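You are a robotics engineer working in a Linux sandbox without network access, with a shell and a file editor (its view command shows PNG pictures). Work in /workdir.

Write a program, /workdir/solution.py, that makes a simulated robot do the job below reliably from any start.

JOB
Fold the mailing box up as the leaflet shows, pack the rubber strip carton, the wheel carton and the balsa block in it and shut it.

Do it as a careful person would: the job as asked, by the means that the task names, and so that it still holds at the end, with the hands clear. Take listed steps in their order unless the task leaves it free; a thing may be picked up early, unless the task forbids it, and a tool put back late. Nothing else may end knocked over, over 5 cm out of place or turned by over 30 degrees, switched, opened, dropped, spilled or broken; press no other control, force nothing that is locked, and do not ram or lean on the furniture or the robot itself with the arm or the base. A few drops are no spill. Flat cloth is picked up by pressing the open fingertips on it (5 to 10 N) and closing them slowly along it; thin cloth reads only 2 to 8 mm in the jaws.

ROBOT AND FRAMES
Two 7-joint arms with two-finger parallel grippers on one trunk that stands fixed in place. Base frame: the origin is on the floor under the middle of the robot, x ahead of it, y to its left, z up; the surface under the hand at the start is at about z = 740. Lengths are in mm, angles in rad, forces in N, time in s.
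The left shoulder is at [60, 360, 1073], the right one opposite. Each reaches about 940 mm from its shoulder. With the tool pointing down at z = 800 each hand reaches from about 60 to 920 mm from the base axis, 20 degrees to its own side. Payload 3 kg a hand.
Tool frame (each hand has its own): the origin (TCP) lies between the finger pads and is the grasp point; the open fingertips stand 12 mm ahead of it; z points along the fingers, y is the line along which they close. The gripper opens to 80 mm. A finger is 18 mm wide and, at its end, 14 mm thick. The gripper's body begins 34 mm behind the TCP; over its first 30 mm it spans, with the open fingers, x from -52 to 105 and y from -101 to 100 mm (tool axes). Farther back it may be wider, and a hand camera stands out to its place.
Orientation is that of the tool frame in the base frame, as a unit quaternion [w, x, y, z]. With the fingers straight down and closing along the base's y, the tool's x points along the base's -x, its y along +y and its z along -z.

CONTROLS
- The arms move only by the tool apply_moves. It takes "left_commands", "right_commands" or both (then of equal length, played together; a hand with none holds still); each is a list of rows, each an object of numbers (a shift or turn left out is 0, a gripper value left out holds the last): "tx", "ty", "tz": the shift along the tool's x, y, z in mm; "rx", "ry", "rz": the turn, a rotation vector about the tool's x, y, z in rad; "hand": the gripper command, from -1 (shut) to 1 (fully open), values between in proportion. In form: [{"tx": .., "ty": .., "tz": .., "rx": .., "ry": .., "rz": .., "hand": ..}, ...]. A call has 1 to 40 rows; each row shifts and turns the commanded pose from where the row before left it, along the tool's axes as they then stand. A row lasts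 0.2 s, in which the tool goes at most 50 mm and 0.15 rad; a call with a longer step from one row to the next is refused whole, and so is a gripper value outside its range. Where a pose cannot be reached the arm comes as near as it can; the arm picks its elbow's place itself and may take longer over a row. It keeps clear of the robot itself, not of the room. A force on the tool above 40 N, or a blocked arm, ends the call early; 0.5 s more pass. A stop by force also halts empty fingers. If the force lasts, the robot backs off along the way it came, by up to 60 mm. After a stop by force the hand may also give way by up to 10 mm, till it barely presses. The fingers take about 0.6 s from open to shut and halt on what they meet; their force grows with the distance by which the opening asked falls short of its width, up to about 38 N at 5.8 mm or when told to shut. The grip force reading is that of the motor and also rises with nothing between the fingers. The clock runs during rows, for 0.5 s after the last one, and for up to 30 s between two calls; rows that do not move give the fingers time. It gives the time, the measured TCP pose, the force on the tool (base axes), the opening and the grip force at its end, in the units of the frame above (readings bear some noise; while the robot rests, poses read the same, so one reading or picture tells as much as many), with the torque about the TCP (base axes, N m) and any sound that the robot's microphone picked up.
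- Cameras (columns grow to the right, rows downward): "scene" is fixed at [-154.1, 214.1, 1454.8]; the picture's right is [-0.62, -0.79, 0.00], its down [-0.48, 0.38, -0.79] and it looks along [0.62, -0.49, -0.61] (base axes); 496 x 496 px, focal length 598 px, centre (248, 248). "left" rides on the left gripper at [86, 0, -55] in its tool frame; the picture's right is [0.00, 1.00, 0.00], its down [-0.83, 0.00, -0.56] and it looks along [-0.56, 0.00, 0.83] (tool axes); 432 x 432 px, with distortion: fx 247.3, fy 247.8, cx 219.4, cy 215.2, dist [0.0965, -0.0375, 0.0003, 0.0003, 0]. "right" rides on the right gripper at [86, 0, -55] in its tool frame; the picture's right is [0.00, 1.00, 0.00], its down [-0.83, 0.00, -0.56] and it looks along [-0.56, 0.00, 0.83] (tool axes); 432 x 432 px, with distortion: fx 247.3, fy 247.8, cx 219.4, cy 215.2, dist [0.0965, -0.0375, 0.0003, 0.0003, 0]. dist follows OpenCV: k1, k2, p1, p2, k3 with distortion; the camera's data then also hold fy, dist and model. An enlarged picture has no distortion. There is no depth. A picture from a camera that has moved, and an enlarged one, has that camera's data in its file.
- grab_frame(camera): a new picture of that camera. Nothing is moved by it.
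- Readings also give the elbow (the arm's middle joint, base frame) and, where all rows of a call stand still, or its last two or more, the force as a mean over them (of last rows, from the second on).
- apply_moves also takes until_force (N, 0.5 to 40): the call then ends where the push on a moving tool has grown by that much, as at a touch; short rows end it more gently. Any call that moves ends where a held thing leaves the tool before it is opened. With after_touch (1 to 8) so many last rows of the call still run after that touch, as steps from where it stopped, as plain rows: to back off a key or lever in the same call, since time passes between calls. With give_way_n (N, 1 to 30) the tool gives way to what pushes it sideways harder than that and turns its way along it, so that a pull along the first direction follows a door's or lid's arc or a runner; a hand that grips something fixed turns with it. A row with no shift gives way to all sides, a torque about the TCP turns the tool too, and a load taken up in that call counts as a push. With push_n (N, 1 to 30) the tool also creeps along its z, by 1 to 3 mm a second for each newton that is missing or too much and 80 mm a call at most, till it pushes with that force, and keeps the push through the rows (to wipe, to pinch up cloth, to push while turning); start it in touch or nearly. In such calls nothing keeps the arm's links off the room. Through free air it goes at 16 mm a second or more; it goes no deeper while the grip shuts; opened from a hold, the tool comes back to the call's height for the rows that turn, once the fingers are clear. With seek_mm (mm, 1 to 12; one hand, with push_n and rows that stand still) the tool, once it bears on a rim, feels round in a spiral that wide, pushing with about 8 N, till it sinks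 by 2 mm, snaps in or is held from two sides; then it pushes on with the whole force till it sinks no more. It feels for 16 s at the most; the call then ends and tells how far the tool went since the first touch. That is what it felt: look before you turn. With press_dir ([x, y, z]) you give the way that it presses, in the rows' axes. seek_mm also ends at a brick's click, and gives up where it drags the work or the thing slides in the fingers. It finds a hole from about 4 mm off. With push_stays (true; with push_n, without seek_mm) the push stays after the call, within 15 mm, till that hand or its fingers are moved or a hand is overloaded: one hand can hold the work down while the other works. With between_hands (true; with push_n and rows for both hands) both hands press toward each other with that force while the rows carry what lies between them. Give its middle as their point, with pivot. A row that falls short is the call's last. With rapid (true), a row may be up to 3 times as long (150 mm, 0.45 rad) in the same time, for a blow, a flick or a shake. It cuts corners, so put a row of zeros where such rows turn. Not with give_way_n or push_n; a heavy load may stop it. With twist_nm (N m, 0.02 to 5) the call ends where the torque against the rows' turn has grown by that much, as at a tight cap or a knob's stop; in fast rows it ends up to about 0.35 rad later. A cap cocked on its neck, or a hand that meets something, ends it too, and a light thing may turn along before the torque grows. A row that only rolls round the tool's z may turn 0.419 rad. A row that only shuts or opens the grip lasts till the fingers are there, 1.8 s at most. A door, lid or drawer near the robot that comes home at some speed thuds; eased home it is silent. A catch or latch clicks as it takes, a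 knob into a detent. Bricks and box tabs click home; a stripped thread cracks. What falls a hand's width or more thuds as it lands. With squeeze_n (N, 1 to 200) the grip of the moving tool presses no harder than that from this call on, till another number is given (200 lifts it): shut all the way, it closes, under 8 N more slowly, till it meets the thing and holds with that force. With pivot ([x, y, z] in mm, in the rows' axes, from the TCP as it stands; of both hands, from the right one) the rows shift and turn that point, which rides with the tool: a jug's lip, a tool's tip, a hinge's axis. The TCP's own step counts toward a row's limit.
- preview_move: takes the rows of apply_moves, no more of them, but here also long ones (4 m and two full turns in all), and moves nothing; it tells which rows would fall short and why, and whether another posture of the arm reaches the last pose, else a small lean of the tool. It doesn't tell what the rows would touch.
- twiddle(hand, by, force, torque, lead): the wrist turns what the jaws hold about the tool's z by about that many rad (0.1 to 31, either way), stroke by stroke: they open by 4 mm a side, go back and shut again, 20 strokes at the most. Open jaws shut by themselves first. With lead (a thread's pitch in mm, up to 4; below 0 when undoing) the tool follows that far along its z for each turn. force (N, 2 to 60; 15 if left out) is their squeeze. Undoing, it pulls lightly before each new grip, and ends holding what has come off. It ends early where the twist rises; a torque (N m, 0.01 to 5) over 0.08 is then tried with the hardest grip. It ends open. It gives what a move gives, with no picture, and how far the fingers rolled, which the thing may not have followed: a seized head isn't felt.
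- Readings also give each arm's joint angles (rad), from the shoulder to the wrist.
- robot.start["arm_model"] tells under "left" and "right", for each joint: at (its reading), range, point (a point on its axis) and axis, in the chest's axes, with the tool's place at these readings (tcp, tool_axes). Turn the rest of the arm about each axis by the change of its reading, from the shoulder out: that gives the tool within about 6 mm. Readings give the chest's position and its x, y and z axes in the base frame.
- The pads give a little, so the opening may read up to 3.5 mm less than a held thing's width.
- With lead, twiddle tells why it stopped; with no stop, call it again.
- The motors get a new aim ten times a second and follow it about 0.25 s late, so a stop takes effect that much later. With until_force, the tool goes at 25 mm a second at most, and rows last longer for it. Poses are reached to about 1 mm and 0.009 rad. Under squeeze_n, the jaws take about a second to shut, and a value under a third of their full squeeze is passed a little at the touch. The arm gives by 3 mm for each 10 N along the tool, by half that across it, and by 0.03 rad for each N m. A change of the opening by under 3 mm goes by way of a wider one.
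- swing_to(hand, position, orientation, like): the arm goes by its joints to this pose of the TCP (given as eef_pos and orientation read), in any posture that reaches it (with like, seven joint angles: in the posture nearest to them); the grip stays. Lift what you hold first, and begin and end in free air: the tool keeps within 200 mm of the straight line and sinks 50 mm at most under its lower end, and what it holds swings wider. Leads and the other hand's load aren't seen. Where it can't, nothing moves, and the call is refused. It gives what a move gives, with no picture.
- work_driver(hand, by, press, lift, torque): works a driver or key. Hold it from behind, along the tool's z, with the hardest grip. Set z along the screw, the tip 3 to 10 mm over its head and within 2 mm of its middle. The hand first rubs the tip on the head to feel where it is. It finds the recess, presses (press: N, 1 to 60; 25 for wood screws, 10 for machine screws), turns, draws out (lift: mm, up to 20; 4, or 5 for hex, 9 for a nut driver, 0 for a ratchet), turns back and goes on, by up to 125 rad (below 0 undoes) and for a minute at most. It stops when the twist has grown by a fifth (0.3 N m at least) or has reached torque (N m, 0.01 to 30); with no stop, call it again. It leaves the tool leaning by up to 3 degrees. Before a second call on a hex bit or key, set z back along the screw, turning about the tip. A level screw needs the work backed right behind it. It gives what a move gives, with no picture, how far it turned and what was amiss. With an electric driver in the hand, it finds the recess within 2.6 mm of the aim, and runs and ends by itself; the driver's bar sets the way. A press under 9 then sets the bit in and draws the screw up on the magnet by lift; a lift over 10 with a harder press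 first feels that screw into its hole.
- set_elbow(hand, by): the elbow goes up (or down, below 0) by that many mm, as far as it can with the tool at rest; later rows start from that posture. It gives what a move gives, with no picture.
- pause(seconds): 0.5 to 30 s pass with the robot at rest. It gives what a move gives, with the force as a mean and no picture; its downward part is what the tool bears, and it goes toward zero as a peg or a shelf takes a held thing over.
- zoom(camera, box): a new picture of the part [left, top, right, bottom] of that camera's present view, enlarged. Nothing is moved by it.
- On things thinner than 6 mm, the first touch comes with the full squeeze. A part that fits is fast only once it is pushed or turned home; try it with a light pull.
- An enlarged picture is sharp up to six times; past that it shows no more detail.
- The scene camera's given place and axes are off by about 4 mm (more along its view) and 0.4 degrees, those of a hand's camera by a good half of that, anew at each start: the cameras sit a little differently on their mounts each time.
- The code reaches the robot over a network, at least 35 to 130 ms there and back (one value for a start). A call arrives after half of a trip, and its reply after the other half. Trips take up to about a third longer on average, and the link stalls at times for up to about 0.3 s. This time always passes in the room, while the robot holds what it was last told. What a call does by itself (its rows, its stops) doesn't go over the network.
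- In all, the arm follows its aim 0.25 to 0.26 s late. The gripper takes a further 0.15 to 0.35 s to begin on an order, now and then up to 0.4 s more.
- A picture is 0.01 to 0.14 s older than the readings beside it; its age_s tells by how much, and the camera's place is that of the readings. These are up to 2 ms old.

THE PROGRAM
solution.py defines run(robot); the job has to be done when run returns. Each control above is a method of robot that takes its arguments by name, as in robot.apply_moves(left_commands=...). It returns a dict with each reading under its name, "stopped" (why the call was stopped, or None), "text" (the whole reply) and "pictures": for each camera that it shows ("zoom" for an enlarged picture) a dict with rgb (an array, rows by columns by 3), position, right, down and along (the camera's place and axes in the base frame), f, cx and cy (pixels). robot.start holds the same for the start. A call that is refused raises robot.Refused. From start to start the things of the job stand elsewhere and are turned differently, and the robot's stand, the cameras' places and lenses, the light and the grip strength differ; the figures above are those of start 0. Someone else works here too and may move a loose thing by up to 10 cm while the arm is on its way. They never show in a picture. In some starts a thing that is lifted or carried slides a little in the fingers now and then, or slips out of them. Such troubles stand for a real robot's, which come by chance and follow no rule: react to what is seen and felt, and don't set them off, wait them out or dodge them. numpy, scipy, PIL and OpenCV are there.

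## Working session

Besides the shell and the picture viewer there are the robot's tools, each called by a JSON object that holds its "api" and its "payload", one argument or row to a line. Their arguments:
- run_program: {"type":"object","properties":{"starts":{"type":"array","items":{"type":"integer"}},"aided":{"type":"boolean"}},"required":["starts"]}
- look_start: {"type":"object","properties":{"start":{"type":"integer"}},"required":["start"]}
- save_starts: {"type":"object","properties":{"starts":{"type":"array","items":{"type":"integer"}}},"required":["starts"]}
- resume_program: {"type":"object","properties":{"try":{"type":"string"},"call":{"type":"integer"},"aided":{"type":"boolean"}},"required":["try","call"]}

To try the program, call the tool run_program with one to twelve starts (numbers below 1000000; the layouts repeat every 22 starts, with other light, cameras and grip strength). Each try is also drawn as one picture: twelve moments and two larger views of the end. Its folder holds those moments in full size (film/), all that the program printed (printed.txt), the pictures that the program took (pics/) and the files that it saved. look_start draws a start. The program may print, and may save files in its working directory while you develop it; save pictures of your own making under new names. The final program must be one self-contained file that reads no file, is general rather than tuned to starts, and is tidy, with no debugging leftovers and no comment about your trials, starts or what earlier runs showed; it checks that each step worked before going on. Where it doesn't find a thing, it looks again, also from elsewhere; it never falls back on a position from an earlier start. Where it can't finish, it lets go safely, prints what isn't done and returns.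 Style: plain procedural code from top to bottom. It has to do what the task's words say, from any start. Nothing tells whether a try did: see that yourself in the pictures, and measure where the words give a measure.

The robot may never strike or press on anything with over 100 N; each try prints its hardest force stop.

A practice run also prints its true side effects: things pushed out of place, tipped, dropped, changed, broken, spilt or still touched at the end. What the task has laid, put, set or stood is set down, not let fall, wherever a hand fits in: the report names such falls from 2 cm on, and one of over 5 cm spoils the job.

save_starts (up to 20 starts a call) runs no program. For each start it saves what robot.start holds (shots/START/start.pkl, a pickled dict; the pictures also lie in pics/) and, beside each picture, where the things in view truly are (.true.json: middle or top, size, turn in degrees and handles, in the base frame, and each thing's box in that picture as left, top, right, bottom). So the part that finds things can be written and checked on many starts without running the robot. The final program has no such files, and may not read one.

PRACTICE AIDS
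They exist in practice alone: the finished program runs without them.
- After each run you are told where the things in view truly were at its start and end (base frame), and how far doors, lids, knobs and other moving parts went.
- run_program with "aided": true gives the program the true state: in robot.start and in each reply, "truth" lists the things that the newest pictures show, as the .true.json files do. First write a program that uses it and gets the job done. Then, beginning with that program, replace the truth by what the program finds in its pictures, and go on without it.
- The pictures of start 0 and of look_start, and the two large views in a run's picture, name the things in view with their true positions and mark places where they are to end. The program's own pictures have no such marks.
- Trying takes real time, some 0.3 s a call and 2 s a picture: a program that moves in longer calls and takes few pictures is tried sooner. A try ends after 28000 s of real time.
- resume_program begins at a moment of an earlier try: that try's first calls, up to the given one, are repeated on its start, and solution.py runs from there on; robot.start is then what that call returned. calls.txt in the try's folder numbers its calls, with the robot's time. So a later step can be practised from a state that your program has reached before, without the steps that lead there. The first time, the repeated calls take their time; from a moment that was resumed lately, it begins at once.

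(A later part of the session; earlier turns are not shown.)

```bash
cd /workdir/src; cat b_arm.py c_model.py
```

```text
# ---------------------------------------------------------------- the arms' shape

LINKS = [(0, 0, 0), (0, 0, -1), (0, 316, 1), (82.5, 0, 1), (-82.5, 384, -1), (0, 0, 1), (88, 0, 1)]
JOINT_SIGN = vec(1, 1, 1, -1, 1, -1, 1)
JOINT_LOW = vec(-2.86, -1.72, -2.86, 0.1, -2.86, -0.57, -3.64)
JOINT_HIGH = vec(2.86, 1.72, 2.86, 3.03, 2.86, 3.12, 2.07)
JOINT_SEED = vec(-1.33, 0.47, 1.51, 2.56, -0.77, 0.7, -0.77)
# Balls that fill an arm: link, centre in that link's frame, radius. The last two are the fingers.
BALLS = np.array(
    [(2, 0, 0, -60, 58), (2, 0, 0, -110, 60), (2, 82, 60, 0, 56), (2, 82, 20, 0, 56),
     (3, 0, 0, 20, 56), (3, 0, 0, 60, 56), (3, -82, 100, 0, 58), (3, -82, 60, 0, 56),
     (4, 0, 30, 0, 52), (4, 0, 82, 0, 55), (4, 0, 0, -220, 56), (4, 0, 45, -180, 45),
     (4, 0, 75, -135, 34), (4, 0, 85, -90, 33), (4, 0, 90, -50, 34), (4, 0, -10, 0, 52),
     (5, 88, 36, 0, 46), (5, 88, 0, 0, 46), (5, 88, -20, 0, 45), (5, 44, 0, 0, 48), (6, 0, 0, 75, 46)]
    + [(7, 0, y, z, 25) for y in (-81, -49, -16, 16, 49, 81) for z in (-59, -80)]
    + [(7, -38, 0, -60, 19), (7, -38, 0, -76, 19), (7, 86, 0, -58, 22), (7, 60, 0, -72, 14), (7, 38, 0, -85, 14),
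       (7, 0, 0, -22, 22), (7, 0, 0, 0, 16)], float)
BALL_LINK = BALLS[:, 0].astype(int)


def link_frames(hand, joints):
    """The frames of the seven links and of the tool. The left arm is the right one's mirror image."""
    at = np.eye(4)
    at[:3, 3] = 60, -360, 1073
    frames = []
    for (a, d, twist), angle in zip(LINKS, joints * JOINT_SIGN + [0, 0, 0, 0, 0, np.pi, 0]):
        flat, c, s = 1.0 - abs(twist), np.cos(angle), np.sin(angle)
        at = at @ np.array([[c, -s, 0, a], [s * flat, c * flat, -twist, -d * twist],
                            [s * twist, c * twist, flat, d * flat], [0, 0, 0, 1]])
        frames.append(at)
    frames = np.array(frames + [at @ np.array([[-1, 0, 0, 0], [0, -1, 0, 0], [0, 0, 1, 207.0], [0, 0, 0, 1]])])
    if hand == "left":
        frames[:, 1, :] *= -1
        frames[7, :3, 1] *= -1
    return frames


def balls_of(hand, joints):
    frames = link_frames(hand, joints)[BALL_LINK]
    return np.einsum("nij,nj->ni", frames[:, :3, :3], BALLS[:, 1:4]) + frames[:, :3, 3]


def arm_gap(one, other):
    """The least gap between two arms; either may be a stack of postures."""
    apart = np.linalg.norm(one[..., :, None, :] - other[..., None, :, :], axis=-1)
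    return (apart - BALLS[:, 4, None] - BALLS[:, 4]).min()


def swivel_of(hand, frames):
    """How far the elbow is swung outward from upright."""
    shoulder, elbow, wrist = frames[[0, 3, 5], :3, 3]
    along = (wrist - shoulder) / np.linalg.norm(wrist - shoulder)
    out = vec(-along[1], along[0], 0) / np.hypot(along[0], along[1])
    return np.degrees(np.arctan2((elbow - shoulder) @ out * SIDE[hand], (elbow - shoulder) @ np.cross(along, out)))


def joints_for(hand, pose, joints, swivel=None):
    """Damped inverse kinematics from a nearby posture. Gives the joints and whether they reach the pose."""
    for _ in range(60):
        frames = link_frames(hand, joints)
        shift, spin = (pose[0] - frames[7, :3, 3]) / 1000, rotation_vector(pose[1] @ frames[7, :3, :3].T)
        far, askew = np.linalg.norm(shift), np.linalg.norm(spin)
        swing = 0 if swivel is None else np.radians(swivel - swivel_of(hand, frames))
        if far < 0.0004 and askew < 0.002 and abs(swing) < 0.02:
            break
        axes = frames[:7, :3, 2] * JOINT_SIGN[:, None] * -SIDE[hand]
        jacobian = np.r_[np.cross(axes, frames[7, :3, 3] - frames[:7, :3, 3]).T / 1000, axes.T]
        inverse = jacobian.T @ np.linalg.inv(jacobian @ jacobian.T + 1e-4 * np.eye(6))
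        change = inverse @ np.r_[shift, spin] / max(1, far / 0.05, askew / 0.2)
        if swivel is not None:
            along, upper = frames[5, :3, 3] - frames[0, :3, 3], frames[3, :3, 3] - frames[0, :3, 3]
            way = np.cross(along / np.linalg.norm(along), upper) * -SIDE[hand]
            slope = np.r_[np.cross(axes[:3], upper) @ way / (way @ way), 0, 0, 0, 0]
            free = slope - inverse @ jacobian @ slope
            change += free * np.clip(swing, -0.15, 0.15) / max(slope @ free, 0.02)
        joints = np.clip(joints + change, JOINT_LOW, JOINT_HIGH)
    return joints, far < 0.002 and askew < 0.01


def posture_for(hand, pose, swivel):
    """Joints for a pose with the elbow up, found without a nearby posture."""
    joints = JOINT_SEED.copy()
    frames = link_frames(hand, joints)
    wanted, has = pose[0] - frames[0, :3, 3], frames[7, :3, 3] - frames[0, :3, 3]
    joints[0] -= SIDE[hand] * (np.arctan2(wanted[1], wanted[0]) - np.arctan2(has[1], has[0]))
    x = link_frames(hand, joints)[7, :3, :3].T @ pose[1][:, 0]
    middle = (JOINT_LOW[6] + JOINT_HIGH[6]) / 2
    joints[6] = (joints[6] - SIDE[hand] * np.arctan2(x[1], x[0]) - middle + np.pi) % (2 * np.pi) - np.pi + middle
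    joints, reached = joints_for(hand, pose, np.clip(joints, JOINT_LOW, JOINT_HIGH), swivel)
    if not reached and abs(joints[6] - middle) > JOINT_HIGH[6] - middle - 0.02:
        joints[6] = 2 * middle - joints[6]
        joints, reached = joints_for(hand, pose, joints, swivel)
    return joints, reached


# ---------------------------------------------------------------- the box and the things

# Each panel of the flat blank: its parent, a point of its crease, the azimuth from the crease outward, its outline.
PANELS = {
    "bottom": (None, (0, 0), 0, [(-96.5, -79), (96.5, -79), (96.5, 79), (-96.5, 79)]),
    "front wall": ("bottom", (0, -79), -90, [(-98, -79), (-98, -124.5), (98, -124.5), (98, -79)]),
    "wall top": ("front wall", (0, -124.5), -90, [(-94, -124.5), (-94, -130.7), (94, -130.7), (94, -124.5)]),
    "inner wall": ("wall top", (0, -130.7), -90, [(-94, -130.7), (-91, -174.6), (91, -174.6), (94, -130.7)]),
    "back wall": ("bottom", (0, 79), 90, [(-96.5, 79), (-96.5, 124), (96.5, 124), (96.5, 79)]),
    "lid": ("back wall", (0, 124), 90, [(-92, 124), (-92, 272), (92, 272), (92, 124)]),
    "flap": ("lid", (0, 272), 90, [(-88, 272), (-76, 310), (76, 310), (88, 272)]),
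}
SIDES = {-1: "left side", 1: "right side"}
WINGS = {-1: "left wing", 1: "right wing"}
EARS = {(-1, -1): "left front ear", (1, -1): "right front ear", (-1, 1): "left back ear", (1, 1): "right back ear"}
for sx in (-1, 1):
    PANELS[SIDES[sx]] = ("bottom", (96.5 * sx, 0), 90 - 90 * sx,
                         [(x * sx, y) for x, y in ((96.5, -75.6), (141.5, -75.6), (141.5, 75.6), (96.5, 75.6))])
    PANELS[WINGS[sx]] = ("lid", (92 * sx, 0), 90 - 90 * sx,
                         [(x * sx, y) for x, y in ((92, 130.5), (106, 136.5), (118, 149), (129, 171), (129, 251.5), (92, 266))])
    for sy, end in ((-1, 135), (1, 128)):
        PANELS[EARS[sx, sy]] = (SIDES[sx], (0, 75.6 * sy), 90 * sy,
                                [(x * sx, y * sy) for x, y in ((99.7, 75.6), (99.7, end), (130, end), (140, end - 20), (140, 75.6))])
# For the panels that come to stand with a cut edge uppermost: at which corner of the outline that edge begins.
TOP_EDGE = {"flap": 1, **dict.fromkeys(SIDES.values(), 1), **dict.fromkeys(WINGS.values(), 3), **dict.fromkeys(EARS.values(), 3)}

# Each thing to pack: its size and its place (x, y, yaw) in the box, which leaves room for the fingers.
THINGS = {
    "rubber strip carton": ((70, 45, 28), (-3, 43, 0)),
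    "wheel carton": ((55, 45, 26), (-44, -18, 90)),
    "balsa block": ((75, 35, 25), (32, -24, 0)),
}


def panel_frames(angles):
    """For each panel, the rotation and shift that take it from the flat blank to where it is folded."""
    frames = {"bottom": (np.eye(3), np.zeros(3))}
    for name, (parent, crease, outward, _) in PANELS.items():
        if parent:
            rotation, shift = frames[parent]
            fold, pivot = turn(heading(outward - 90), angles[name]), vec(*crease, CARD / 2)
            frames[name] = rotation @ fold, rotation @ (pivot - fold @ pivot) + shift
    return frames


def lies_flat(name):
    return name is None or abs(S["angles"][name]) < 3 and lies_flat(PANELS[name][0])


def inside(outline, points):
    """Which points lie within a convex outline."""
    corners = np.array(outline, float)
    edges, rays = np.roll(corners, -1, 0) - corners, points[..., None, :2] - corners
    crossed = edges[:, 0] * rays[..., 1] - edges[:, 1] * rays[..., 0]
    return (crossed >= 0).all(-1) | (crossed <= 0).all(-1)
```

```bash
cd /workdir/src; cat d_plan.py e_move.py
```

```text
# ---------------------------------------------------------------- planning

CELL = 4.0                  # the maps of the table: cell size, first corner, cells along x and y
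MAP_CORNER = vec(60, -900)
MAP_SHAPE = (290, 450)
PARK = {hand: (vec(440, 600 * side, 1120), tool(90 * side)) for hand, side in SIDE.items()}


def map_at(grid, points):
    cells = np.round((points[..., :2] - MAP_CORNER) / CELL).astype(int)
    return grid[np.clip(cells[..., 0], 0, MAP_SHAPE[0] - 1), np.clip(cells[..., 1], 0, MAP_SHAPE[1] - 1)]


def block_gap(points, centre, axes, half):
    return np.linalg.norm(np.maximum(abs((points - centre) @ axes) - half, 0), axis=-1)


def room_gap(balls, spare=()):
    """The least gap of an arm's postures to all around it, apart from the panels and things in spare."""
    radius = BALLS[:, 4]
    gaps = [(balls[..., :-2, 2] - radius[:-2] - TABLE).min()]
    for height, away in S["clutter"]:
        gaps.append((np.hypot(map_at(away, balls), np.maximum(balls[..., 2] - TABLE - height, 0)) - radius).min())
    for side in SIDE.values():
        gaps.append((block_gap(balls, vec(60, 360 * side, 900), np.eye(3), vec(105, 105, 230)) - radius)[..., 4:].min())
    for name, place in S["things"].items():
        if name not in spare:
            gaps.append((block_gap(balls, *frame(place), THINGS[name][0] / vec(2, 2, 1)) - radius).min())
    if S["box"] is not None:
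        in_box = to_box(balls)
        for name, (rotation, shift) in panel_frames(S["angles"]).items():
            if name not in spare and not lies_flat(name):
                low, high = np.min(PANELS[name][3], 0), np.max(PANELS[name][3], 0)
                middle = rotation @ vec(*(low + high) / 2, CARD / 2) + shift
                gap = block_gap(in_box, middle, rotation, vec(*(high - low) / 2, CARD / 2)) - radius
                gaps.append(gap[..., :-2].min())
                gaps[-1] += 12 * (gaps[-1] > 0)             # the box is known closely, so it needs less room
        if S["packed"] and "bottom" not in spare:
            gaps.append((block_gap(in_box, np.zeros(3), np.eye(3), vec(60, 70, 31)) - radius)[..., :-2].min())
    return min(gaps)


def key_of(hand, option):
    return hand, *(np.round(option.get(field, 0), 1).tobytes() for field in ("rotation", "point", "at"))


def postures(hand, option):
    """The ways in which an arm goes through an option's poses: each with its merit, first joints and balls."""
    ways = []
    reach = max(np.linalg.norm(p - 207 * r[:, 2] - vec(60, 360 * SIDE[hand], 1073)) for p, r in option["poses"])
    if option.get("hand", hand) != hand or reach > 810:
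        return ways
    cost = option.get("cost", 0) + 20 * S["tried"].count(key_of(hand, option))      # a repeated step is done another way
    for swivel in (15, 35, 55, 75):
        joints, reached = posture_for(hand, option["poses"][0], swivel)
        path = [joints]
        for pose in option["poses"][1:]:
            if reached:
                joints, reached = joints_for(hand, pose, joints)
                path.append(joints)
        path = np.array(path)
        margin = min((path - JOINT_LOW).min(), (JOINT_HIGH - path).min(), (path[:, 3].min() - 0.6) / 2)
        if reached and margin > 0.04:
            balls = np.array([balls_of(hand, joints) for joints in path])
            room = room_gap(balls, option.get("spare", ()))
            if room > 2:
                merit = 100 * min(margin, 0.3) + 2 * min(room, 14) - 0.05 * abs(swivel - 40) - cost
                ways.append((merit, path[0], balls))
    return ways


def choose(works, holds=None):
    """The best option for a working hand and for the other one, which is parked if it has nothing to hold; or None."""
    best = None
    for hand, other in OTHER.items():
        working = [(way, option) for option in works for way in postures(hand, option)]
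        others = [{"poses": [PARK[other]]}] if holds is None else holds
        holding = [(way, option) for option in others for way in postures(other, option)] if working else []
        for work_way, work in working:
            for hold_way, hold in holding:
                merit = work_way[0] + hold_way[0]
                if work.get("pair") == hold.get("pair") and (best is None or merit + 35 > best[0]):
                    gap = arm_gap(work_way[2][:, None], hold_way[2])
                    if gap > 10 and (best is None or merit + min(gap, 35) > best[0]):
                        best = (merit + min(gap, 35), dict(work, hand=hand, joints=work_way[1]),
                                dict(hold, hand=other, joints=hold_way[1]))
    return best and best[1:]


def swing_path(hand, start, end):
    """The balls along a swing by the joints, or None where it is unsafe or the robot would refuse it."""
    path = np.array([balls_of(hand, joints) for joints in np.linspace(start, end, int(abs(end - start).max() / 0.06) + 2)])
    tcp = path[:, -1]
    line = tcp[-1] - tcp[0]
    share = np.clip((tcp - tcp[0]) @ line / max(line @ line, 1), 0, 1)
    if np.linalg.norm(tcp - tcp[0] - share[:, None] * line, axis=1).max() > 185:
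        return None
    lowest = min(tcp[0, 2], tcp[-1, 2])
    if tcp[:, 2].min() < max(lowest - 40, min(lowest - 5, TABLE + 100)):
        return None
    return path if room_gap(path) > min(20, room_gap(path[[0, -1]]) - 3) else None


def route(goals, barred):
    """The shortest list of swings that brings the hands to their goals with the arms clear of each other, or None."""
    stops = {}
    for hand in SIDE:
        here = (pose_of(hand), joints_of(hand))
        stops[hand] = [here, goals.get(hand, here)]
        for pose, joints in stops[hand][:2]:
            high = raised(pose, max(TABLE + 340 - pose[0][2], 60))
            drawn_in = 0.85 * high[0] + 0.15 * vec(60, 360 * SIDE[hand], high[0][2] - 400)
            for via in (drawn_in, high[0], (high[0] + PARK[hand][0]) / 2, PARK[hand][0]):
                there, reached = joints_for(hand, (via, pose[1]), joints, 40)
                if reached:
                    joints = there
                    stops[hand].append(((via, pose[1]), joints))
        stops[hand].append((PARK[hand], posture_for(hand, PARK[hand], 35)[0]))
    balls = {hand: [balls_of(hand, joints) for _, joints in stops[hand]] for hand in SIDE}
    first = tuple(int(hand not in goals) for hand in SIDE)
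    paths, done, queue = {}, set(), [(0, first, first, [])]
    while queue:
        cost, state, before, swings = heapq.heappop(queue)
        if state in done:
            continue
        if swings:
            hand = swings[-1][0]
            k = list(SIDE).index(hand)
            leg = (hand, before[k], state[k])
            if leg not in paths:
                paths[leg] = swing_path(hand, stops[hand][before[k]][1], stops[hand][state[k]][1])
            path, still = paths[leg], balls[OTHER[hand]][state[1 - k]]
            if path is None or arm_gap(path[-1], still) < 8 or arm_gap(path, still) < min(35, arm_gap(path[[0, -1]], still) - 3):
                continue
        if state == (1, 1):
            return swings
        done.add(state)
        for k, hand in enumerate(SIDE):
            for n, (pose, joints) in enumerate(stops[hand]):
                if n != state[k] and (hand, *np.round(pose[0] / 10)) not in barred:
                    after = (n, state[1]) if k == 0 else (state[0], n)
                    length = 1 + abs(joints - stops[hand][state[k]][1]).max()
                    heapq.heappush(queue, (cost + length + 1e-6 * len(queue), after, state, swings + [(hand, pose, joints)]))
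    return None


# ---------------------------------------------------------------- moving

def call(control, **arguments):
    reply = getattr(S["robot"], control)(**arguments)
    S["readings"].update(reply)
    S["clicks"] += sum(line.count("click") for line in reply["text"].split("\n") if "heard" in line)
    return reply


def pose_of(hand):
    w, x, y, z = S["readings"][hand + "_orientation"]
    return vec(*S["readings"][hand + "_eef_pos"]), Rotation.from_quat([x, y, z, w]).as_matrix()


def joints_of(hand):
    return vec(*S["readings"][hand + "_joint angles"])


def width_of(hand):
    return S["readings"][hand + "_grip_width"]


def tips_of(hand):
    position, rotation = pose_of(hand)
    return to_box(position + TIP * rotation[:, 2])


def force_on(hand):
    return vec(*S["readings"][hand + "_ft_force"]) @ frame()[1]


def rows_through(hand, poses, step=45.0):
    """The rows that take a hand straight through poses, or None if the arms would touch on the way."""
    position, rotation = S["aim"][hand]
    joints, still = joints_of(hand), balls_of(OTHER[hand], joints_of(OTHER[hand]))
    least = min(4, arm_gap(balls_of(hand, joints), still) - 2)
    rows = []
    for pose in poses:
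        shift, spin = pose[0] - position, rotation_vector(rotation.T @ pose[1])
        count = int(max(np.linalg.norm(shift) / step, np.linalg.norm(spin) / 0.14)) + 1
        for _ in range(count):
            rows.append(dict(zip(("tx", "ty", "tz", "rx", "ry", "rz"), (np.r_[shift @ rotation, spin] / count).tolist())))
            position, rotation = position + shift / count, rotation @ Rotation.from_rotvec(spin / count).as_matrix()
            joints = joints_for(hand, (position, rotation), joints)[0]
            if arm_gap(balls_of(hand, joints), still) < least:
                return None
    return rows


def move(hand, poses, step=45.0, grip=None, rest=0, **options):
    """Takes a hand straight through poses, in rows of at most step. Tells whether it ended at a touch."""
    rows = rows_through(hand, poses, step)
    if rows is None:
        raise RuntimeError("the arms would touch")
    rows += [{"tx": 0.0} for _ in range(rest)]
    if grip is not None:
        rows[0]["hand"] = grip / 40 - 1
    for first in range(0, len(rows), 40):
        reply = call("apply_moves", **{hand + "_commands": rows[first:first + 40]}, **options)
        if reply["stopped"] or "out of reach" in reply["text"]:
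            S["aim"][hand] = pose_of(hand)
            if "until_force" in options and reply["stopped"] and "limit" not in reply["stopped"]:
                return True
            if reply["stopped"] or np.linalg.norm(pose_of(hand)[0] - poses[-1][0]) > 4:
                S["aim"][OTHER[hand]] = pose_of(OTHER[hand]) if reply["stopped"] else S["aim"][OTHER[hand]]
                raise RuntimeError(f"the {hand} hand did not get through: {reply['stopped'] or 'out of reach'}")
            return False
    S["aim"][hand] = poses[-1]
    return False


def set_grip(hand, width, **options):
    call("apply_moves", **{hand + "_commands": [{"hand": width / 40 - 1}]}, **options)


def gets_through(hand, poses):
    """Asks the robot, without moving, whether a hand can go straight through poses."""
    rows = rows_through(hand, poses)
    return rows is not None and "fall short" not in call("preview_move", **{hand + "_commands": rows[:40]})["text"]


def lift(hand, height=HOVER):
    """Straight up till the fingertips are at least this high, or slanting where an arm is in the way."""
    by = TABLE + height + TIP - S["aim"][hand][0][2]
    if by < 1:
        return
    first, last = raised(S["aim"][hand], min(by, 12)), raised(S["aim"][hand], by)
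    for aside, azimuth in [(0, 0)] + [(aside, azimuth) for aside in (25, 50, 90) for azimuth in range(0, 360, 45)]:
        way = [first, (last[0] + aside * heading(azimuth), last[1])]
        if gets_through(hand, way):
            move(hand, way)
            return
    raise RuntimeError(f"the {hand} hand has no way up")


def lift_both(first, height=HOVER):
    """Lifts one hand and then the other, or the other way round where the second is in the first one's way."""
    try:
        lift(first, height)
    except RuntimeError:
        lift(OTHER[first], height)
        lift(first, height)
    lift(OTHER[first], height)


def go(options):
    """Swings the hands of chosen options to their first poses."""
    if options is None:
        raise RuntimeError("no posture of the arms reaches there")
    barred, keys = set(), [key_of(option["hand"], option) for option in options]
    S["tried"] += keys
    while True:
        goals = {option["hand"]: (option["poses"][0], option["joints"]) for option in options
                 if abs(option["joints"] - joints_of(option["hand"])).max() > 0.06
                 or np.linalg.norm(option["poses"][0][0] - S["aim"][option["hand"]][0]) > 10}
        swings = route(goals, barred) if goals else []
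        if swings is None:
            S["tried"] += 2 * keys
            raise RuntimeError("no safe way for the arms")
        for hand, pose, joints in swings:
            x, y, z, w = Rotation.from_matrix(pose[1]).as_quat().tolist()
            try:
                reply = call("swing_to", hand=hand, position=pose[0].tolist(), orientation=[w, x, y, z], like=joints.tolist())
            except S["robot"].Refused:
                barred.add((hand, *np.round(pose[0] / 10)))
                break
            S["aim"][hand] = pose_of(hand) if reply["stopped"] else pose
            if reply["stopped"]:
                raise RuntimeError(f"the {hand} arm was stopped: {reply['stopped']}")
        else:
            return


def bear_down(hand, force):
    """Lowers a hand that is in touch till it presses straight down with a force, which then stays."""
    for _ in range(6):
        lack = force * UP - S["readings"][hand + "_ft_force"]
        if abs(lack[2]) < 2.5 and np.linalg.norm(lack) < 5:
            return
        move(hand, [(S["aim"][hand][0] - np.clip(lack / 3.2, -5, 5), S["aim"][hand][1])], step=1.6)
    if force_on(hand)[2] < force / 2:
        raise RuntimeError("nothing firm to press on")


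def back_off():
    """Eases off what the hands push against, sets down or lets go what they hold and lifts them clear."""
    for hand in SIDE:
        force = vec(*S["readings"][hand + "_ft_force"])
        sideways = np.hypot(*force[:2])
        if sideways > max(3, force[2]):
            move(hand, [(pose_of(hand)[0] + 10 * force * [1, 1, 0] / sideways, S["aim"][hand][1])], step=8)
    hands = sorted(SIDE, key=lambda hand: S["readings"][hand + "_ft_force"][2])
    for hand in hands:
        if S["readings"][hand + "_grasp_force"] > 5 and width_of(hand) > 1.5:
            if width_of(hand) > 20:
                move(hand, [raised(S["aim"][hand], TABLE + TIP + 3 - S["aim"][hand][0][2])], step=5, until_force=4)
            set_grip(hand, min(width_of(hand) + 14, 80), squeeze_n=200)
    lift_both(hands[0])
```

```bash
cd /workdir/src; cat f_see.py g_find.py h_things.py
```

```text
# ---------------------------------------------------------------- pictures

def prepare(picture, hand, joints):
    """Adds what the searches need: colours relative to the table's wood, and the arms that may hide things."""
    rgb = cv2.GaussianBlur(picture["rgb"].astype(np.float32), (0, 0), 0.6)
    red, green, blue = np.moveaxis(np.log(rgb + 8), 2, 0)
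    if (rgb[..., 1] > 250).mean() > 0.4:        # over-exposed: only blue still tells wood from card
        green = np.where((rgb[..., 1] > 248) & (rgb[..., 2] < 246), blue + 0.3, green)
    red = np.where(rgb[..., 0] > 248, np.maximum(red, green + 0.62 * (green - blue)), red)
    colours = np.dstack([red - blue, green - (red + blue) / 2, green])      # warmth, greenness, brightness
    woody = colours[(colours[..., 0] > 0.25) & (colours[..., 0] < 0.8) & (abs(colours[..., 1] - 0.05) < 0.1)]
    wood = vec(0.5, 0.06, 5.1)
    if len(woody) > 2000:
        paleness = woody[:, 1] + 0.1 * woody[:, 2]      # the floor is darker and redder than the table
        wood = np.median(woody[paleness > np.percentile(paleness, 55)], 0)
    arms = [np.c_[balls_of(arm, joints[arm]), BALLS[:, 4] + 6][BALL_LINK < (6 if arm == hand else 8)] for arm in SIDE]
    return dict(picture, hand=hand, rgb=rgb, colours=(colours - wood).astype(np.float32), arms=np.vstack(arms),
                axes=np.column_stack([picture["right"], picture["down"], picture["along"]]))


def take_picture(hand):
    return prepare(call("grab_frame", camera=hand)["pictures"][hand], hand, {arm: joints_of(arm) for arm in SIDE})


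def project(picture, points, mount=None):
    """Pixels of points in the base frame, allowing for how the camera sits on its mount."""
    mount = S["mounts"][picture["hand"]] if mount is None else mount
    rays = ((points - picture["position"]) @ picture["axes"] - mount[:3]) @ Rotation.from_rotvec(mount[3:], degrees=True).as_matrix()
    x, y = np.clip(np.moveaxis(rays[..., :2] / np.maximum(rays[..., 2:], 1), -1, 0), -1.2, 1.2)
    k1, k2, p1, p2, k3 = picture["dist"]
    r2 = x * x + y * y
    grown = 1 + r2 * (k1 + r2 * (k2 + r2 * k3))
    return np.stack([picture["cx"] + picture["f"] * (x * grown + 2 * p1 * x * y + p2 * (r2 + 2 * x * x)),
                     picture["cy"] + picture["fy"] * (y * grown + p1 * (r2 + 2 * y * y) + 2 * p2 * x * y)], -1)


def in_view(picture, points):
    """Which points the picture shows above its own fingers and past the arms."""
    pixels = project(picture, points)
    shown = (pixels.min(-1) > 3) & (pixels[..., 0] < picture["rgb"].shape[1] - 4) & (pixels[..., 1] < picture["cy"] + 0.23 * picture["fy"])
    rays = points - picture["position"]
    length = np.linalg.norm(rays, axis=-1)
    for ball in picture["arms"]:
        centre = ball[:3] - picture["position"]
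        along = rays @ centre / length
        shown &= (centre @ centre - along ** 2 > ball[3] ** 2) | (along < 0) | (along > length + ball[3])
    return shown


def sample(image, pixels):
    pixels = pixels.astype(np.float32)
    return cv2.remap(image, pixels[..., 0], pixels[..., 1], cv2.INTER_LINEAR, borderMode=cv2.BORDER_REPLICATE)


def grid_points(corner, shape, cell, height):
    x, y = np.meshgrid(corner[0] + cell * np.arange(shape[0]), corner[1] + cell * np.arange(shape[1]), indexing="ij")
    return np.dstack([x, y, np.full(shape, TABLE + height)])


def from_above(picture, points):
    """The picture's colours at a grid of points, and which of them it shows."""
    return sample(picture["colours"], project(picture, points)), in_view(picture, points)


def is_card(colours):
    return (colours[..., 0] < -0.22) & (colours[..., 0] > -0.75) & (abs(colours[..., 1] + 0.06) < 0.09) & (colours[..., 2] > -0.35)


def is_wood(colours):
    return (abs(colours[..., 0]) < 0.17) & (abs(colours[..., 1]) < 0.04) & (abs(colours[..., 2] + 0.15) < 0.45)


def is_floor(colours):
    return colours @ [-0.1, 1, 0.04] < -0.02


def to_cells(points):
    """Map cells of points, as OpenCV draws them."""
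    return np.round((points[..., 1::-1] - MAP_CORNER[::-1]) / CELL).astype(np.int32)


def draw_box(place):
    """The map cells under the box as it is folded now."""
    drawn = np.zeros(MAP_SHAPE, np.uint8)
    for name, (rotation, shift) in panel_frames(S["angles"]).items():
        corners = np.c_[PANELS[name][3], np.zeros(len(PANELS[name][3]))] @ rotation.T + shift
        cv2.fillPoly(drawn, [to_cells(to_base(corners, place))], 1)
    return drawn


def grown(mask, by):
    size = 2 * int(abs(by) / CELL) + 1
    return (cv2.dilate if by > 0 else cv2.erode)(mask.astype(np.uint8), cv2.getStructuringElement(cv2.MORPH_ELLIPSE, (size, size)))


# ---------------------------------------------------------------- finding the box

def search_box(pictures):
    """The place at which the box's outline best matches the card seen from above."""
    points = grid_points(MAP_CORNER, MAP_SHAPE, CELL, CARD)
    votes, views = np.zeros(MAP_SHAPE), np.zeros(MAP_SHAPE)
    for picture in pictures:
        colours, shown = from_above(picture, points)
        votes += shown * (2.0 * is_card(colours) - 1)
        views += shown
    card = (votes / np.maximum(views, 1)).astype(np.float32)
    middle, best = MAP_CORNER + 100 * CELL, (-np.inf, None)
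    for yaw in range(-180, 180, 4):
        drawn = draw_box((*middle, yaw))[:201, :201]
        ring = grown(drawn, 24) - grown(drawn, 4)
        match = cv2.filter2D(card, -1, (drawn / drawn.sum() - ring / ring.sum()).astype(np.float32), borderType=cv2.BORDER_CONSTANT)
        if match.max() > best[0]:
            best = match.max(), vec(*(MAP_CORNER + CELL * vec(*np.unravel_index(match.argmax(), MAP_SHAPE))), yaw)
    return best[1]


def along_edge(start, end, spacing=7.0):
    count = int(np.linalg.norm(end - start) / spacing)
    return start + (np.arange(count)[:, None] + 1) / (count + 1) * (end - start)


def top_edge(name, angles):
    """Points along the cut edge that is uppermost when a panel stands, and the direction of that edge."""
    start, end = (vec(*corner, CARD / 2) for corner in PANELS[name][3][TOP_EDGE[name]:][:2])
    rotation, shift = panel_frames(angles)[name]
    return along_edge(start, end, np.linalg.norm(end - start) / 14) @ rotation.T + shift, rotation @ (end - start)


def box_edges():
    """Points on the box's sharp edges, each with the edge's direction and the way out of the card.

    A flat panel shows as a bright rim against the table. The cut edge of a standing one and the slots for
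    the tabs show as dark lines, which have no way out.
    """
    rows = []
    flat = [name for name in PANELS if lies_flat(name)]
    for name in flat:
        corners = np.c_[PANELS[name][3], np.full(len(PANELS[name][3]), CARD)]
        for start, end in zip(corners, np.roll(corners, -1, 0)):
            out = np.cross(end - start, UP) / np.linalg.norm(end - start)
            out *= np.sign(out @ (start - corners.mean(0)))
            for point in along_edge(start, end):
                beside = [other for other in PANELS if inside(PANELS[other][3], point + 5 * out)]
                if not beside or all(other in EARS.values() and other not in flat and PANELS[other][0] != name for other in beside):
                    rows.append([point - 0.6 * out, end - start, out])
    covered = [ear for (_, sy), ear in EARS.items() if S["angles"]["inner wall" if sy < 0 else "lid"]]
    for name in TOP_EDGE:
        if 60 < S["angles"][name] < 120 and name not in covered and (PANELS[name][0] != "lid" or "lid" in flat):
            points, direction = top_edge(name, S["angles"])
            rows += [[point, direction, np.zeros(3)] for point in points]
    if S["angles"]["inner wall"] > 60:
        rows += [[point, heading(0), heading(-90)] for point in along_edge(vec(-85, -80.5, 47.5), vec(85, -80.5, 47.5), 5)]
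    else:
        rows += [[vec(sx * x, -72.8, 2), heading(0), np.zeros(3)] for sx in SIDES for x in range(39, 69, 4)]
    return np.array(rows)


def unhidden(picture, points):
    """Which points of the box's frame no standing panel or arm hides."""
    shown = in_view(picture, to_base(points))
    for name, (rotation, shift) in panel_frames(S["angles"]).items():
        if not lies_flat(name):
            eye, flat = (to_box(picture["position"]) - shift) @ rotation - CARD / 2 * UP, (points - shift) @ rotation - CARD / 2 * UP
            share = eye[2] / (eye[2] - flat[:, 2] + 1e-9)
            shown &= ~((share > 0) & (share < 0.97) & inside(PANELS[name][3], eye + share[:, None] * (flat - eye)))
    return shown


def across_edge(picture, points, directions):
    """The pixels of edge points and the picture's direction across the edge at each."""
    pixels = project(picture, points)
    along = project(picture, points + directions / np.linalg.norm(directions, axis=-1, keepdims=True)) - pixels
    return pixels, along[:, ::-1] * [1, -1] / (np.linalg.norm(along, axis=1, keepdims=True) + 1e-9)


def brown_line(picture, pixels, across, offsets):
    """How much darker and browner than its neighbours the picture is at offsets across an edge."""
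    spread = max(2.0, 0.018 * picture["f"] * 180 / (picture["position"][2] - TABLE))
    left, middle, right = (sample(picture["colours"], pixels[:, None] + (offsets + aside)[:, None] * across[:, None])
                           for aside in (-spread, 0, spread))
    darker = (0.6 * np.minimum(left, right) + 0.4 * np.maximum(left, right) - middle)[..., 2]
    browner = [1.5 * (middle - beside)[..., 0] for beside in (left, right)]
    return np.clip(darker, np.minimum(*browner), np.maximum(*browner))


def match_edges(picture, edges, reach):
    """Looks across each edge for where it truly is. Gives the points found, their pixels and directions across."""
    edges = edges[unhidden(picture, edges[:, 0]) & unhidden(picture, edges[:, 0] + 5 * edges[:, 2])]
    if len(edges) == 0:
        return np.zeros((0, 3)), np.zeros((0, 2)), np.zeros((0, 2)), 0
    points = to_base(edges[:, 0])
    pixels, across = across_edge(picture, points, edges[:, 1] @ frame()[1].T)
    outward = ((project(picture, to_base(edges[:, 0] + edges[:, 2])) - pixels) * across).sum(1)
    across *= np.where(outward < 0, -1, 1)[:, None]
    offsets = np.arange(-reach, reach + 0.1, 0.25)
    within, beyond = (sample(picture["rgb"][..., 2], pixels[:, None] + (offsets + aside)[:, None] * across[:, None]) for aside in (-1, 1))
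    rim = (within - beyond) / (within.max(1, keepdims=True) + 10)
    strength = np.where(edges[:, 2].any(1)[:, None], rim, brown_line(picture, pixels, across, offsets) / 2)
    found = strength.max(1) > 0.04
    best = offsets[(strength * (1 - 0.3 * (offsets / reach) ** 2)).argmax(1)]
    return edges[found, 0], (pixels + best[:, None] * across)[found], across[found], len(edges)


def fit_box(pictures, slack=10.0, calibrate=False):
    """Fits the box's place to the edges in pictures, and with calibrate the cameras' mounts too.

    The slack is how far off the place may be. Tells whether enough of the edges were found where they should be.
    """
    edges, before = box_edges(), S["box"].copy()
    mount_slack = np.tile([1.25, 1.25, 1.25, 0.125, 0.125, 0.125], 2)

    def misses(values):
        mounts = dict(zip(SIDE, values[3:].reshape(2, 6))) if calibrate else S["mounts"]
        return np.concatenate([((project(picture, to_base(points, values[:3]), mounts[picture["hand"]]) - pixels) * across).sum(1)
                               for picture, (points, pixels, across, _) in zip(pictures, matches)])

    def weighted(values):
        return np.r_[misses(values) * weights, (values[:3] - before) * [1, 1, 2.5] / slack, values[3:] / mount_slack[:len(values) - 3]]

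    values = np.r_[S["box"], S["mounts"]["left"], S["mounts"]["right"]] if calibrate else S["box"].copy()
    for reach in (12, 8, 5, 3, 2) if slack > 5 else (5, 3, 2):
        matches = [match_edges(picture, edges, reach) for picture in pictures]
        for _ in range(2):
            weights = 1 / np.sqrt(1 + (misses(values) / (0.35 * reach)) ** 2)
            values = least_squares(weighted, values, method="lm").x
        S["box"] = values[:3]
        if calibrate:
            S["mounts"] = dict(zip(SIDE, values[3:].reshape(2, 6)))
    close, looked_for = (abs(misses(values)) < 1.3).sum(), sum(match[3] for match in matches)
    S["fit"] = int(close), looked_for
    if close >= max(4 * slack, 0.5 * looked_for):
        return True
    S["box"] = before
    return False


def standing_angle(picture, name):
    """The angle at which a panel's cut edge shows best, or 0 if the panel does not stand."""
    angles, scores = np.arange(-30 if name in EARS.values() else 35, 120, 1.0), []
    for angle in angles:
        points, direction = top_edge(name, dict(S["angles"], **{name: angle}))
        pixels, across = across_edge(picture, to_base(points), frame()[1] @ direction)
        darkness = brown_line(picture, pixels, across, np.zeros(1))[:, 0][in_view(picture, to_base(points))]
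        scores.append(np.clip(darkness, -0.1, 0.6).mean() if len(darkness) >= 5 else -0.1)
    scores = np.convolve(scores, [0.25, 0.5, 0.25], "same")
    S["score"] = scores.max()
    return max(angles[scores.argmax()], 0.0) if scores.max() > 0.06 else 0.0



# ---------------------------------------------------------------- finding the things and the free table

def shares_of(pictures, points, tests):
    """For each colour test, its mean over the pictures that show a grid point. Nearer pictures count more."""
    sums, total = np.zeros((len(tests), *points.shape[:2])), np.zeros(points.shape[:2])
    for picture in pictures:
        colours, shown = from_above(picture, points)
        weight = shown * (500 / np.linalg.norm(points - picture["position"], axis=-1)) ** 4
        sums += [weight * test(colours) for test in tests]
        total += weight
    return (sums / np.maximum(total, 1e-9)).astype(np.float32)


def own_colour(name, colours, cell):
    """How much each colour is like a carton's printed band, or like balsa."""
    warmth, greenness, brightness = np.moveaxis(colours, -1, 0)
    tint = greenness - 0.15 * warmth            # zero for the table, for white card and for any blend of them
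    if name == "balsa block":                   # paler than the wood around it, which may lie in a hand's shadow
        pale, wood = brightness - greenness - warmth / 2, is_wood(colours).astype(np.float32)
        pale -= cv2.GaussianBlur(pale * wood, (0, 0), 40 / cell) / (cv2.GaussianBlur(wood, (0, 0), 40 / cell) + 0.05)
        return np.clip(pale / 0.16, 0, 1) * (warmth > -0.29) * (greenness > -0.035) * (tint < 0.08)
    return np.clip(tint / (0.1 if name == "rubber strip carton" else -0.1) - 0.2, 0, 1) * (warmth > -0.55)


def search_thing(name, pictures, middle, reach, cell):
    """The place (x, y, yaw) at which a thing's top face shows best, or None if nothing looks like it."""
    length, width, height = THINGS[name][0]
    corner = middle[:2] - reach
    points = grid_points(corner, [int(2 * reach / cell)] * 2, cell, height)
    own, card, wood = shares_of(pictures, points, [lambda colours: own_colour(name, colours, cell), is_card, is_wood])
    in_box = inside(PANELS["bottom"][3], to_box(points) / 1.05)
    card = np.maximum(card, in_box * (1 - own) * (1 - wood))        # the bottom lies in the walls' shade
    if name != "balsa block":                   # a wide patch of the colour belongs to something else
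        own *= 1 - grown(grown(own > 0.5, -32 * CELL / cell), 44 * CELL / cell)
    else:                                       # any wood in the box is the block; its dark sides count with the table
        own = np.where(in_box, wood, own)
        wood = cv2.morphologyEx(wood, cv2.MORPH_CLOSE, np.ones([2 * int(11 / cell) + 1] * 2))
    ground = np.maximum(wood, card * map_at(grown(draw_box(S["box"]), 20), points))
    offsets = np.dstack(np.meshgrid(*[cell * np.arange(-int(56 / cell), int(56 / cell) + 1)] * 2, indexing="ij"))
    best = 0, None
    for yaw in np.arange(0, 180 if name == "balsa block" else 360, 2 * cell):
        x, y = np.moveaxis(offsets @ turn(UP, yaw)[:2, :2], -1, 0)
        past_end, past_side = abs(x) - length / 2, abs(y) - width / 2
        face = np.clip(0.5 - np.maximum(past_end, past_side) / cell, 0, 1)
        ends, sides = ((one > 1) & (one < 10) & (other < 0) for one, other in ((past_end, past_side), (past_side, past_end)))
        if name == "balsa block":
            around, parts = np.maximum(ground - own, 0), [(own, face), (own, face)]
        else:
            band, margin = (face * np.clip(0.5 + (sign * y - width / 4) / cell, 0, 1) for sign in (1, -1))
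            around, parts = np.maximum(ground, 0.6 * own), [(own, band), (card, margin), (np.maximum(card, own), face)]
            parts.append((np.minimum(0.6 + own, 1.15), (abs(y) < 7) & (abs(x) < length / 3)))       # the lettering
        parts += [(np.sqrt(around), strip & (axis * sign > 0)) for strip, axis in ((ends, x), (sides, y)) for sign in (1, -1)]
        match = np.prod([cv2.filter2D(image, -1, (part / part.sum()).astype(np.float32), borderType=cv2.BORDER_CONSTANT)
                         for image, part in parts], 0)
        if match.max() > best[0]:
            best = match.max(), vec(*corner + cell * vec(*np.unravel_index(match.argmax(), match.shape)), yaw)
    S["score"] = best[0]
    return best[1] if best[0] > 0.13 else None


def draw_thing(name, place):
    drawn = np.zeros(MAP_SHAPE, np.uint8)
    corners = vec((1, 1, 0), (1, -1, 0), (-1, -1, 0), (-1, 1, 0)) * THINGS[name][0] / 2
    return cv2.fillPoly(drawn, [to_cells(to_base(corners, place))], 1)


def distance_from(mask):
    return CELL * cv2.distanceTransform(1 - mask.astype(np.uint8), cv2.DIST_L2, 5)


def map_table(pictures):
    """Maps where the table is bare, where other things lie on it and where the tall leaflets stand."""
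    points = grid_points(MAP_CORNER, MAP_SHAPE, CELL, 0)
    wood, card, floor, seen = shares_of(pictures, points, [is_wood, is_card, is_floor, lambda colours: 1])
    ours = grown(draw_box(S["box"]), 8)
    for name, place in S["things"].items():
        ours |= grown(draw_thing(name, place), 16)
    tabletop = np.where(ours, 0, wood * (1 - floor) - floor)
    best = -np.inf, None
    for azimuth in range(-60, 61):                  # the front edge is the line that best parts table from floor
        ahead = np.clip(points @ heading(azimuth) / CELL, 0, 200).astype(int)
        step = np.correlate(np.bincount(ahead.ravel(), tabletop.ravel()), [-1] * 5 + [1] * 5)[25:120]
        if step.max() > best[0]:
            best = step.max(), ahead >= step.argmax() + 30
    behind_edge = grown(best[1], -8) > 0
    bare = grown(grown((wood > 0.25) | (ours > 0), 8), -8) > 0
    tall = grown(grown(grown((card > 0.5) & (ours == 0), 12), -56), 52) & ~bare
    tall |= grown(tall, 200) & (seen < 0.5)
    strewn = grown(grown(~bare & behind_edge, -8), 8)
    S["table"] = distance_from(1 - grown(grown(bare & best[1] & (grown(floor * (1 - ours) > 0.6, -4) == 0), -24), 24))
    S["clutter"] = [(42, distance_from(strewn)), (110, distance_from(grown(strewn, -64))), (275, distance_from(tall))]
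```

```bash
cd /workdir/src; cat i_look.py j_carry.py
```

```text
# ---------------------------------------------------------------- looking

BASE = (0, 0, 0)            # the place whose frame has the base's axes


def view_option(point, camera, height, place=None, **more):
    """The pose in which a hand's camera looks down from a height above a point."""
    rotation = tool(camera, 21, camera + 180)
    return dict(more, rotation=rotation, point=point, poses=[tips_at(vec(*point, height) - rotation @ vec(86, 0, -55 - TIP), rotation, place)])


def look_from(point, height, place=None, cameras=(90, -90, 0, 180), **more):
    """A picture from above a point, or from as near to it as an arm comes."""
    for aside in (0, 70, 140, 220, 300):
        chosen = choose([view_option(point + aside * heading(azimuth)[:2], camera, height, place, **more)
                         for camera in cameras for azimuth in (range(0, 360, 60) if aside else [0])])
        if chosen:
            break
    go(chosen)
    return take_picture(chosen[0]["hand"])


def look_over_table(ahead):
    """Two pictures from high up that together show the table."""
    go(choose([view_option((ahead, 230), 90, 560, BASE, hand="left")], [view_option((ahead, -270), -90, 560, BASE, hand="right")]))
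    return [take_picture(hand) for hand in SIDE]


def find_thing(name, pictures):
    """Finds a thing in the pictures, or else in new ones from other places, which join them."""
    for point in ((450, -450), (700, -250), (700, 50), (450, -100), (450, 300), None):
        place = search_thing(name, pictures, vec(640, -120), 600, CELL)
        if place is not None:
            S["things"][name] = place
            return
        if point is None:
            raise RuntimeError(f"the {name} is not to be seen")
        pictures.append(look_from(point, 440, BASE))


def survey():
    """Finds the flat blank and the things, calibrates the hand cameras on the blank and maps the table."""
    for hand in SIDE:
        lift(hand, 340)
    pictures = look_over_table(560 - 50 * (S["failures"] % 3))
    S["box"] = search_box(pictures)
    pictures += [look_from(vec(0, 90), 440, cameras=[90], hand="left"), look_from(vec(0, 210), 440, cameras=[0, 180], hand="left"),
                 look_from(vec(0, -70), 440, cameras=[-90], hand="right"), look_from(vec(0, -230), 440, cameras=[0, 180], hand="right")]
    S["box"] = search_box(pictures[2:])
    if not fit_box(pictures[2:], calibrate=True):
        S["box"] = None
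        raise RuntimeError("the box is not to be seen")
    for name in THINGS:
        find_thing(name, pictures)
    pictures.append(look_from(np.mean(list(S["things"].values()), 0)[:2], 500, BASE))
    for name in THINGS:
        find_thing(name, pictures)
    map_table(pictures)


def shows_all_of(picture, place):
    return in_view(picture, to_base([50 * heading(azimuth) + 27 * UP for azimuth in range(0, 360, 45)], place)).all()


def find_box():
    """Finds the box again from above, and the things that lie around it. Gives the picture."""
    pictures = [look_from(vec(0, 0 if S["angles"]["lid"] else 120 if S["packed"] else 45), 420)]
    if not fit_box(pictures):
        before = S["box"]
        pictures.append(look_from(vec(0, 0 if S["packed"] else 150), 500))
        S["box"] = search_box(pictures)
        if np.linalg.norm((S["box"] - before) * [1, 1, 3]) > 220 or not fit_box(pictures):
            S["box"] = before
            raise RuntimeError("the box is not to be seen")
    for name, place in S["things"].items():
        seen = search_thing(name, pictures, place, 170, CELL) if shows_all_of(pictures[0], place) else None
        if seen is not None and shows_all_of(pictures[0], seen):
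            S["things"][name] = seen
    return pictures[0]


def glance(options):
    """Checks the box's place from where the hands hover. In a repeated step the box has just been found from above."""
    if not fit_box([take_picture(option["hand"]) for option in options if "rotation" in option], slack=1.0) and not S["failures"]:
        raise RuntimeError("the box is not where it was")


# ---------------------------------------------------------------- holding and shifting the box

def press_options(points, cameras=(90, -90), width=20, lean=0, toward=0, cost=0):
    """Ways to hold the box down with the fingertips."""
    options = []
    for x, y in points:
        for camera in cameras:
            rotation = tool(camera, lean, toward)
            point = vec(x, y, CARD + half_width(rotation, UP))
            if map_at(S["table"], to_base(point)) > 20:
                touch = tips_at(point, rotation)
                options.append(dict(poses=[raised(touch, HOVER - point[2]), touch], point=point, rotation=rotation, width=width, cost=cost))
    return options


def press(hand, touch, width, force):
    """Sets the fingertips, a width apart, on a surface and bears down on it."""
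    move(hand, [raised(touch, 55), raised(touch, 14), raised(touch, 4)], grip=width)
    move(hand, [(2 * S["aim"][hand][0] - pose_of(hand)[0] - 6 * UP, touch[1])], step=1.3)
    bear_down(hand, force)


def pinch_option(sx, y, rotation, **more):
    point = vec(96.5 * sx, y, 23)
    grasp = tips_at(point, rotation)
    return dict(more, poses=[raised(grasp, HOVER - 23), grasp], point=point, rotation=rotation, sx=sx)


def pinch(option):
    """Takes a side wall between the fingers. The wall comes upright, and the box shifts to suit."""
    hand, grasp = option["hand"], tips_at(option["point"], option["rotation"])
    move(hand, [raised(grasp, 50)], grip=30 if S["packed"] else 44)
    move(hand, [grasp], step=25)
    set_grip(hand, 0)
    if not 1.2 < width_of(hand) < 6:
        raise RuntimeError("the side wall is not between the fingers")


def taken_cells(names):
    """The map cells under the named things and under all that is no part of the job."""
    return np.any([draw_thing(name, S["things"][name]) for name in names] + [S["clutter"][0][1] == 0], 0)


def best_places(places, costs, now):
    """The cheapest places that differ well from each other and from the present one."""
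    best = [now]
    for place in places[np.argsort(costs)]:
        if len(best) < 16 and all(np.linalg.norm((place - other) * [1, 1, 2]) > 40 for other in best):
            best.append(place)
    return best[1:]


def places_for_box():
    """Places to which the box can slide without touching anything, the handiest for the arms first."""
    rim = np.vstack(cv2.findContours(draw_box(S["box"]), cv2.RETR_LIST, cv2.CHAIN_APPROX_NONE)[0])[::3, 0, ::-1]
    rim = to_box(np.c_[MAP_CORNER + CELL * rim, np.zeros(len(rim))])
    free = distance_from(taken_cells(S["things"]))

    def spread(points, places):
        c, s = cos(places[:, 2:]), sin(places[:, 2:])
        return places[:, None, :2] + np.dstack([c * points[:, 0] - s * points[:, 1], s * points[:, 0] + c * points[:, 1]])

    places = np.stack(np.meshgrid(np.arange(360, 680, 15.0), np.arange(-330, 300, 15.0), np.arange(-30, 91, 10.0)), -1).reshape(-1, 3)
    borne = vec((-90, -80), (90, -80), (-90, 80), (90, 80), (0, 200 if S["packed"] else -120))
    places = places[map_at(S["table"], spread(borne, places)).min(1) > 12]
    least = np.minimum(map_at(free, spread(rim, S["box"][None])) - 3, 12)
    for share in np.linspace(1, 0.1, 10):
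        places = places[(map_at(free, spread(rim, S["box"] + share * (places - S["box"]))) >= least).all(1)]
    middle = spread(vec((0, 110 if S["packed"] else -30)), places)[:, 0]
    cost = (((middle - [500, 0]) / [70, 150]) ** 2).sum(1) + (places[:, 2] / 30) ** 2 + (((places - S["box"]) / [300, 300, 90]) ** 2).sum(1)
    cost += (np.maximum(40 - map_at(free, spread(rim, places)).min(1), 0) / 18) ** 2
    cost += (np.maximum(300 - map_at(S["clutter"][-1][1], places), 0) / 30) ** 2
    cost += (np.maximum(210 - spread(rim, places)[..., 0].min(1), 0) / 20) ** 2
    return best_places(places, cost, S["box"])


def carry_options(place):
    options = []
    for sx in (sx for sx in SIDES if S["angles"][SIDES[sx]] > 60):
        for camera in (90, -90):
            option = pinch_option(sx, 28, tool(camera), spare=list(PANELS))
            option["poses"] += [tips_at(option["point"], option["rotation"], S["box"] + share * (place - S["box"])) for share in (0.5, 1)]
            options.append(option)
    return options


def carry(chosen, place):
    """Slides the box to a place by a side wall."""
    go(chosen)
    glance(chosen)
    work, start = chosen[0], S["box"]
    pinch(work)
    move(work["hand"], [tips_at(work["point"], work["rotation"], start + share * (place - start)) for share in np.linspace(0.1, 1, 10)], step=20)
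    S["box"] = place.copy()
    set_grip(work["hand"], 30)
    lift(work["hand"])
    find_box()


def get_ready(options_for, *arguments):
    """Brings the hands over a step's start. Where no postures reach, the box is first shifted to where some do."""
    chosen, here = choose(*options_for(*arguments)), S["box"]
    for place in places_for_box() if chosen is None else []:
        way = choose(carry_options(place))
        S["box"] = place
        suits = way and choose(*options_for(*arguments))
        S["box"] = here
        if suits:
            carry(way, place)
            chosen = choose(*options_for(*arguments))
            break
    go(chosen)
    return chosen
```

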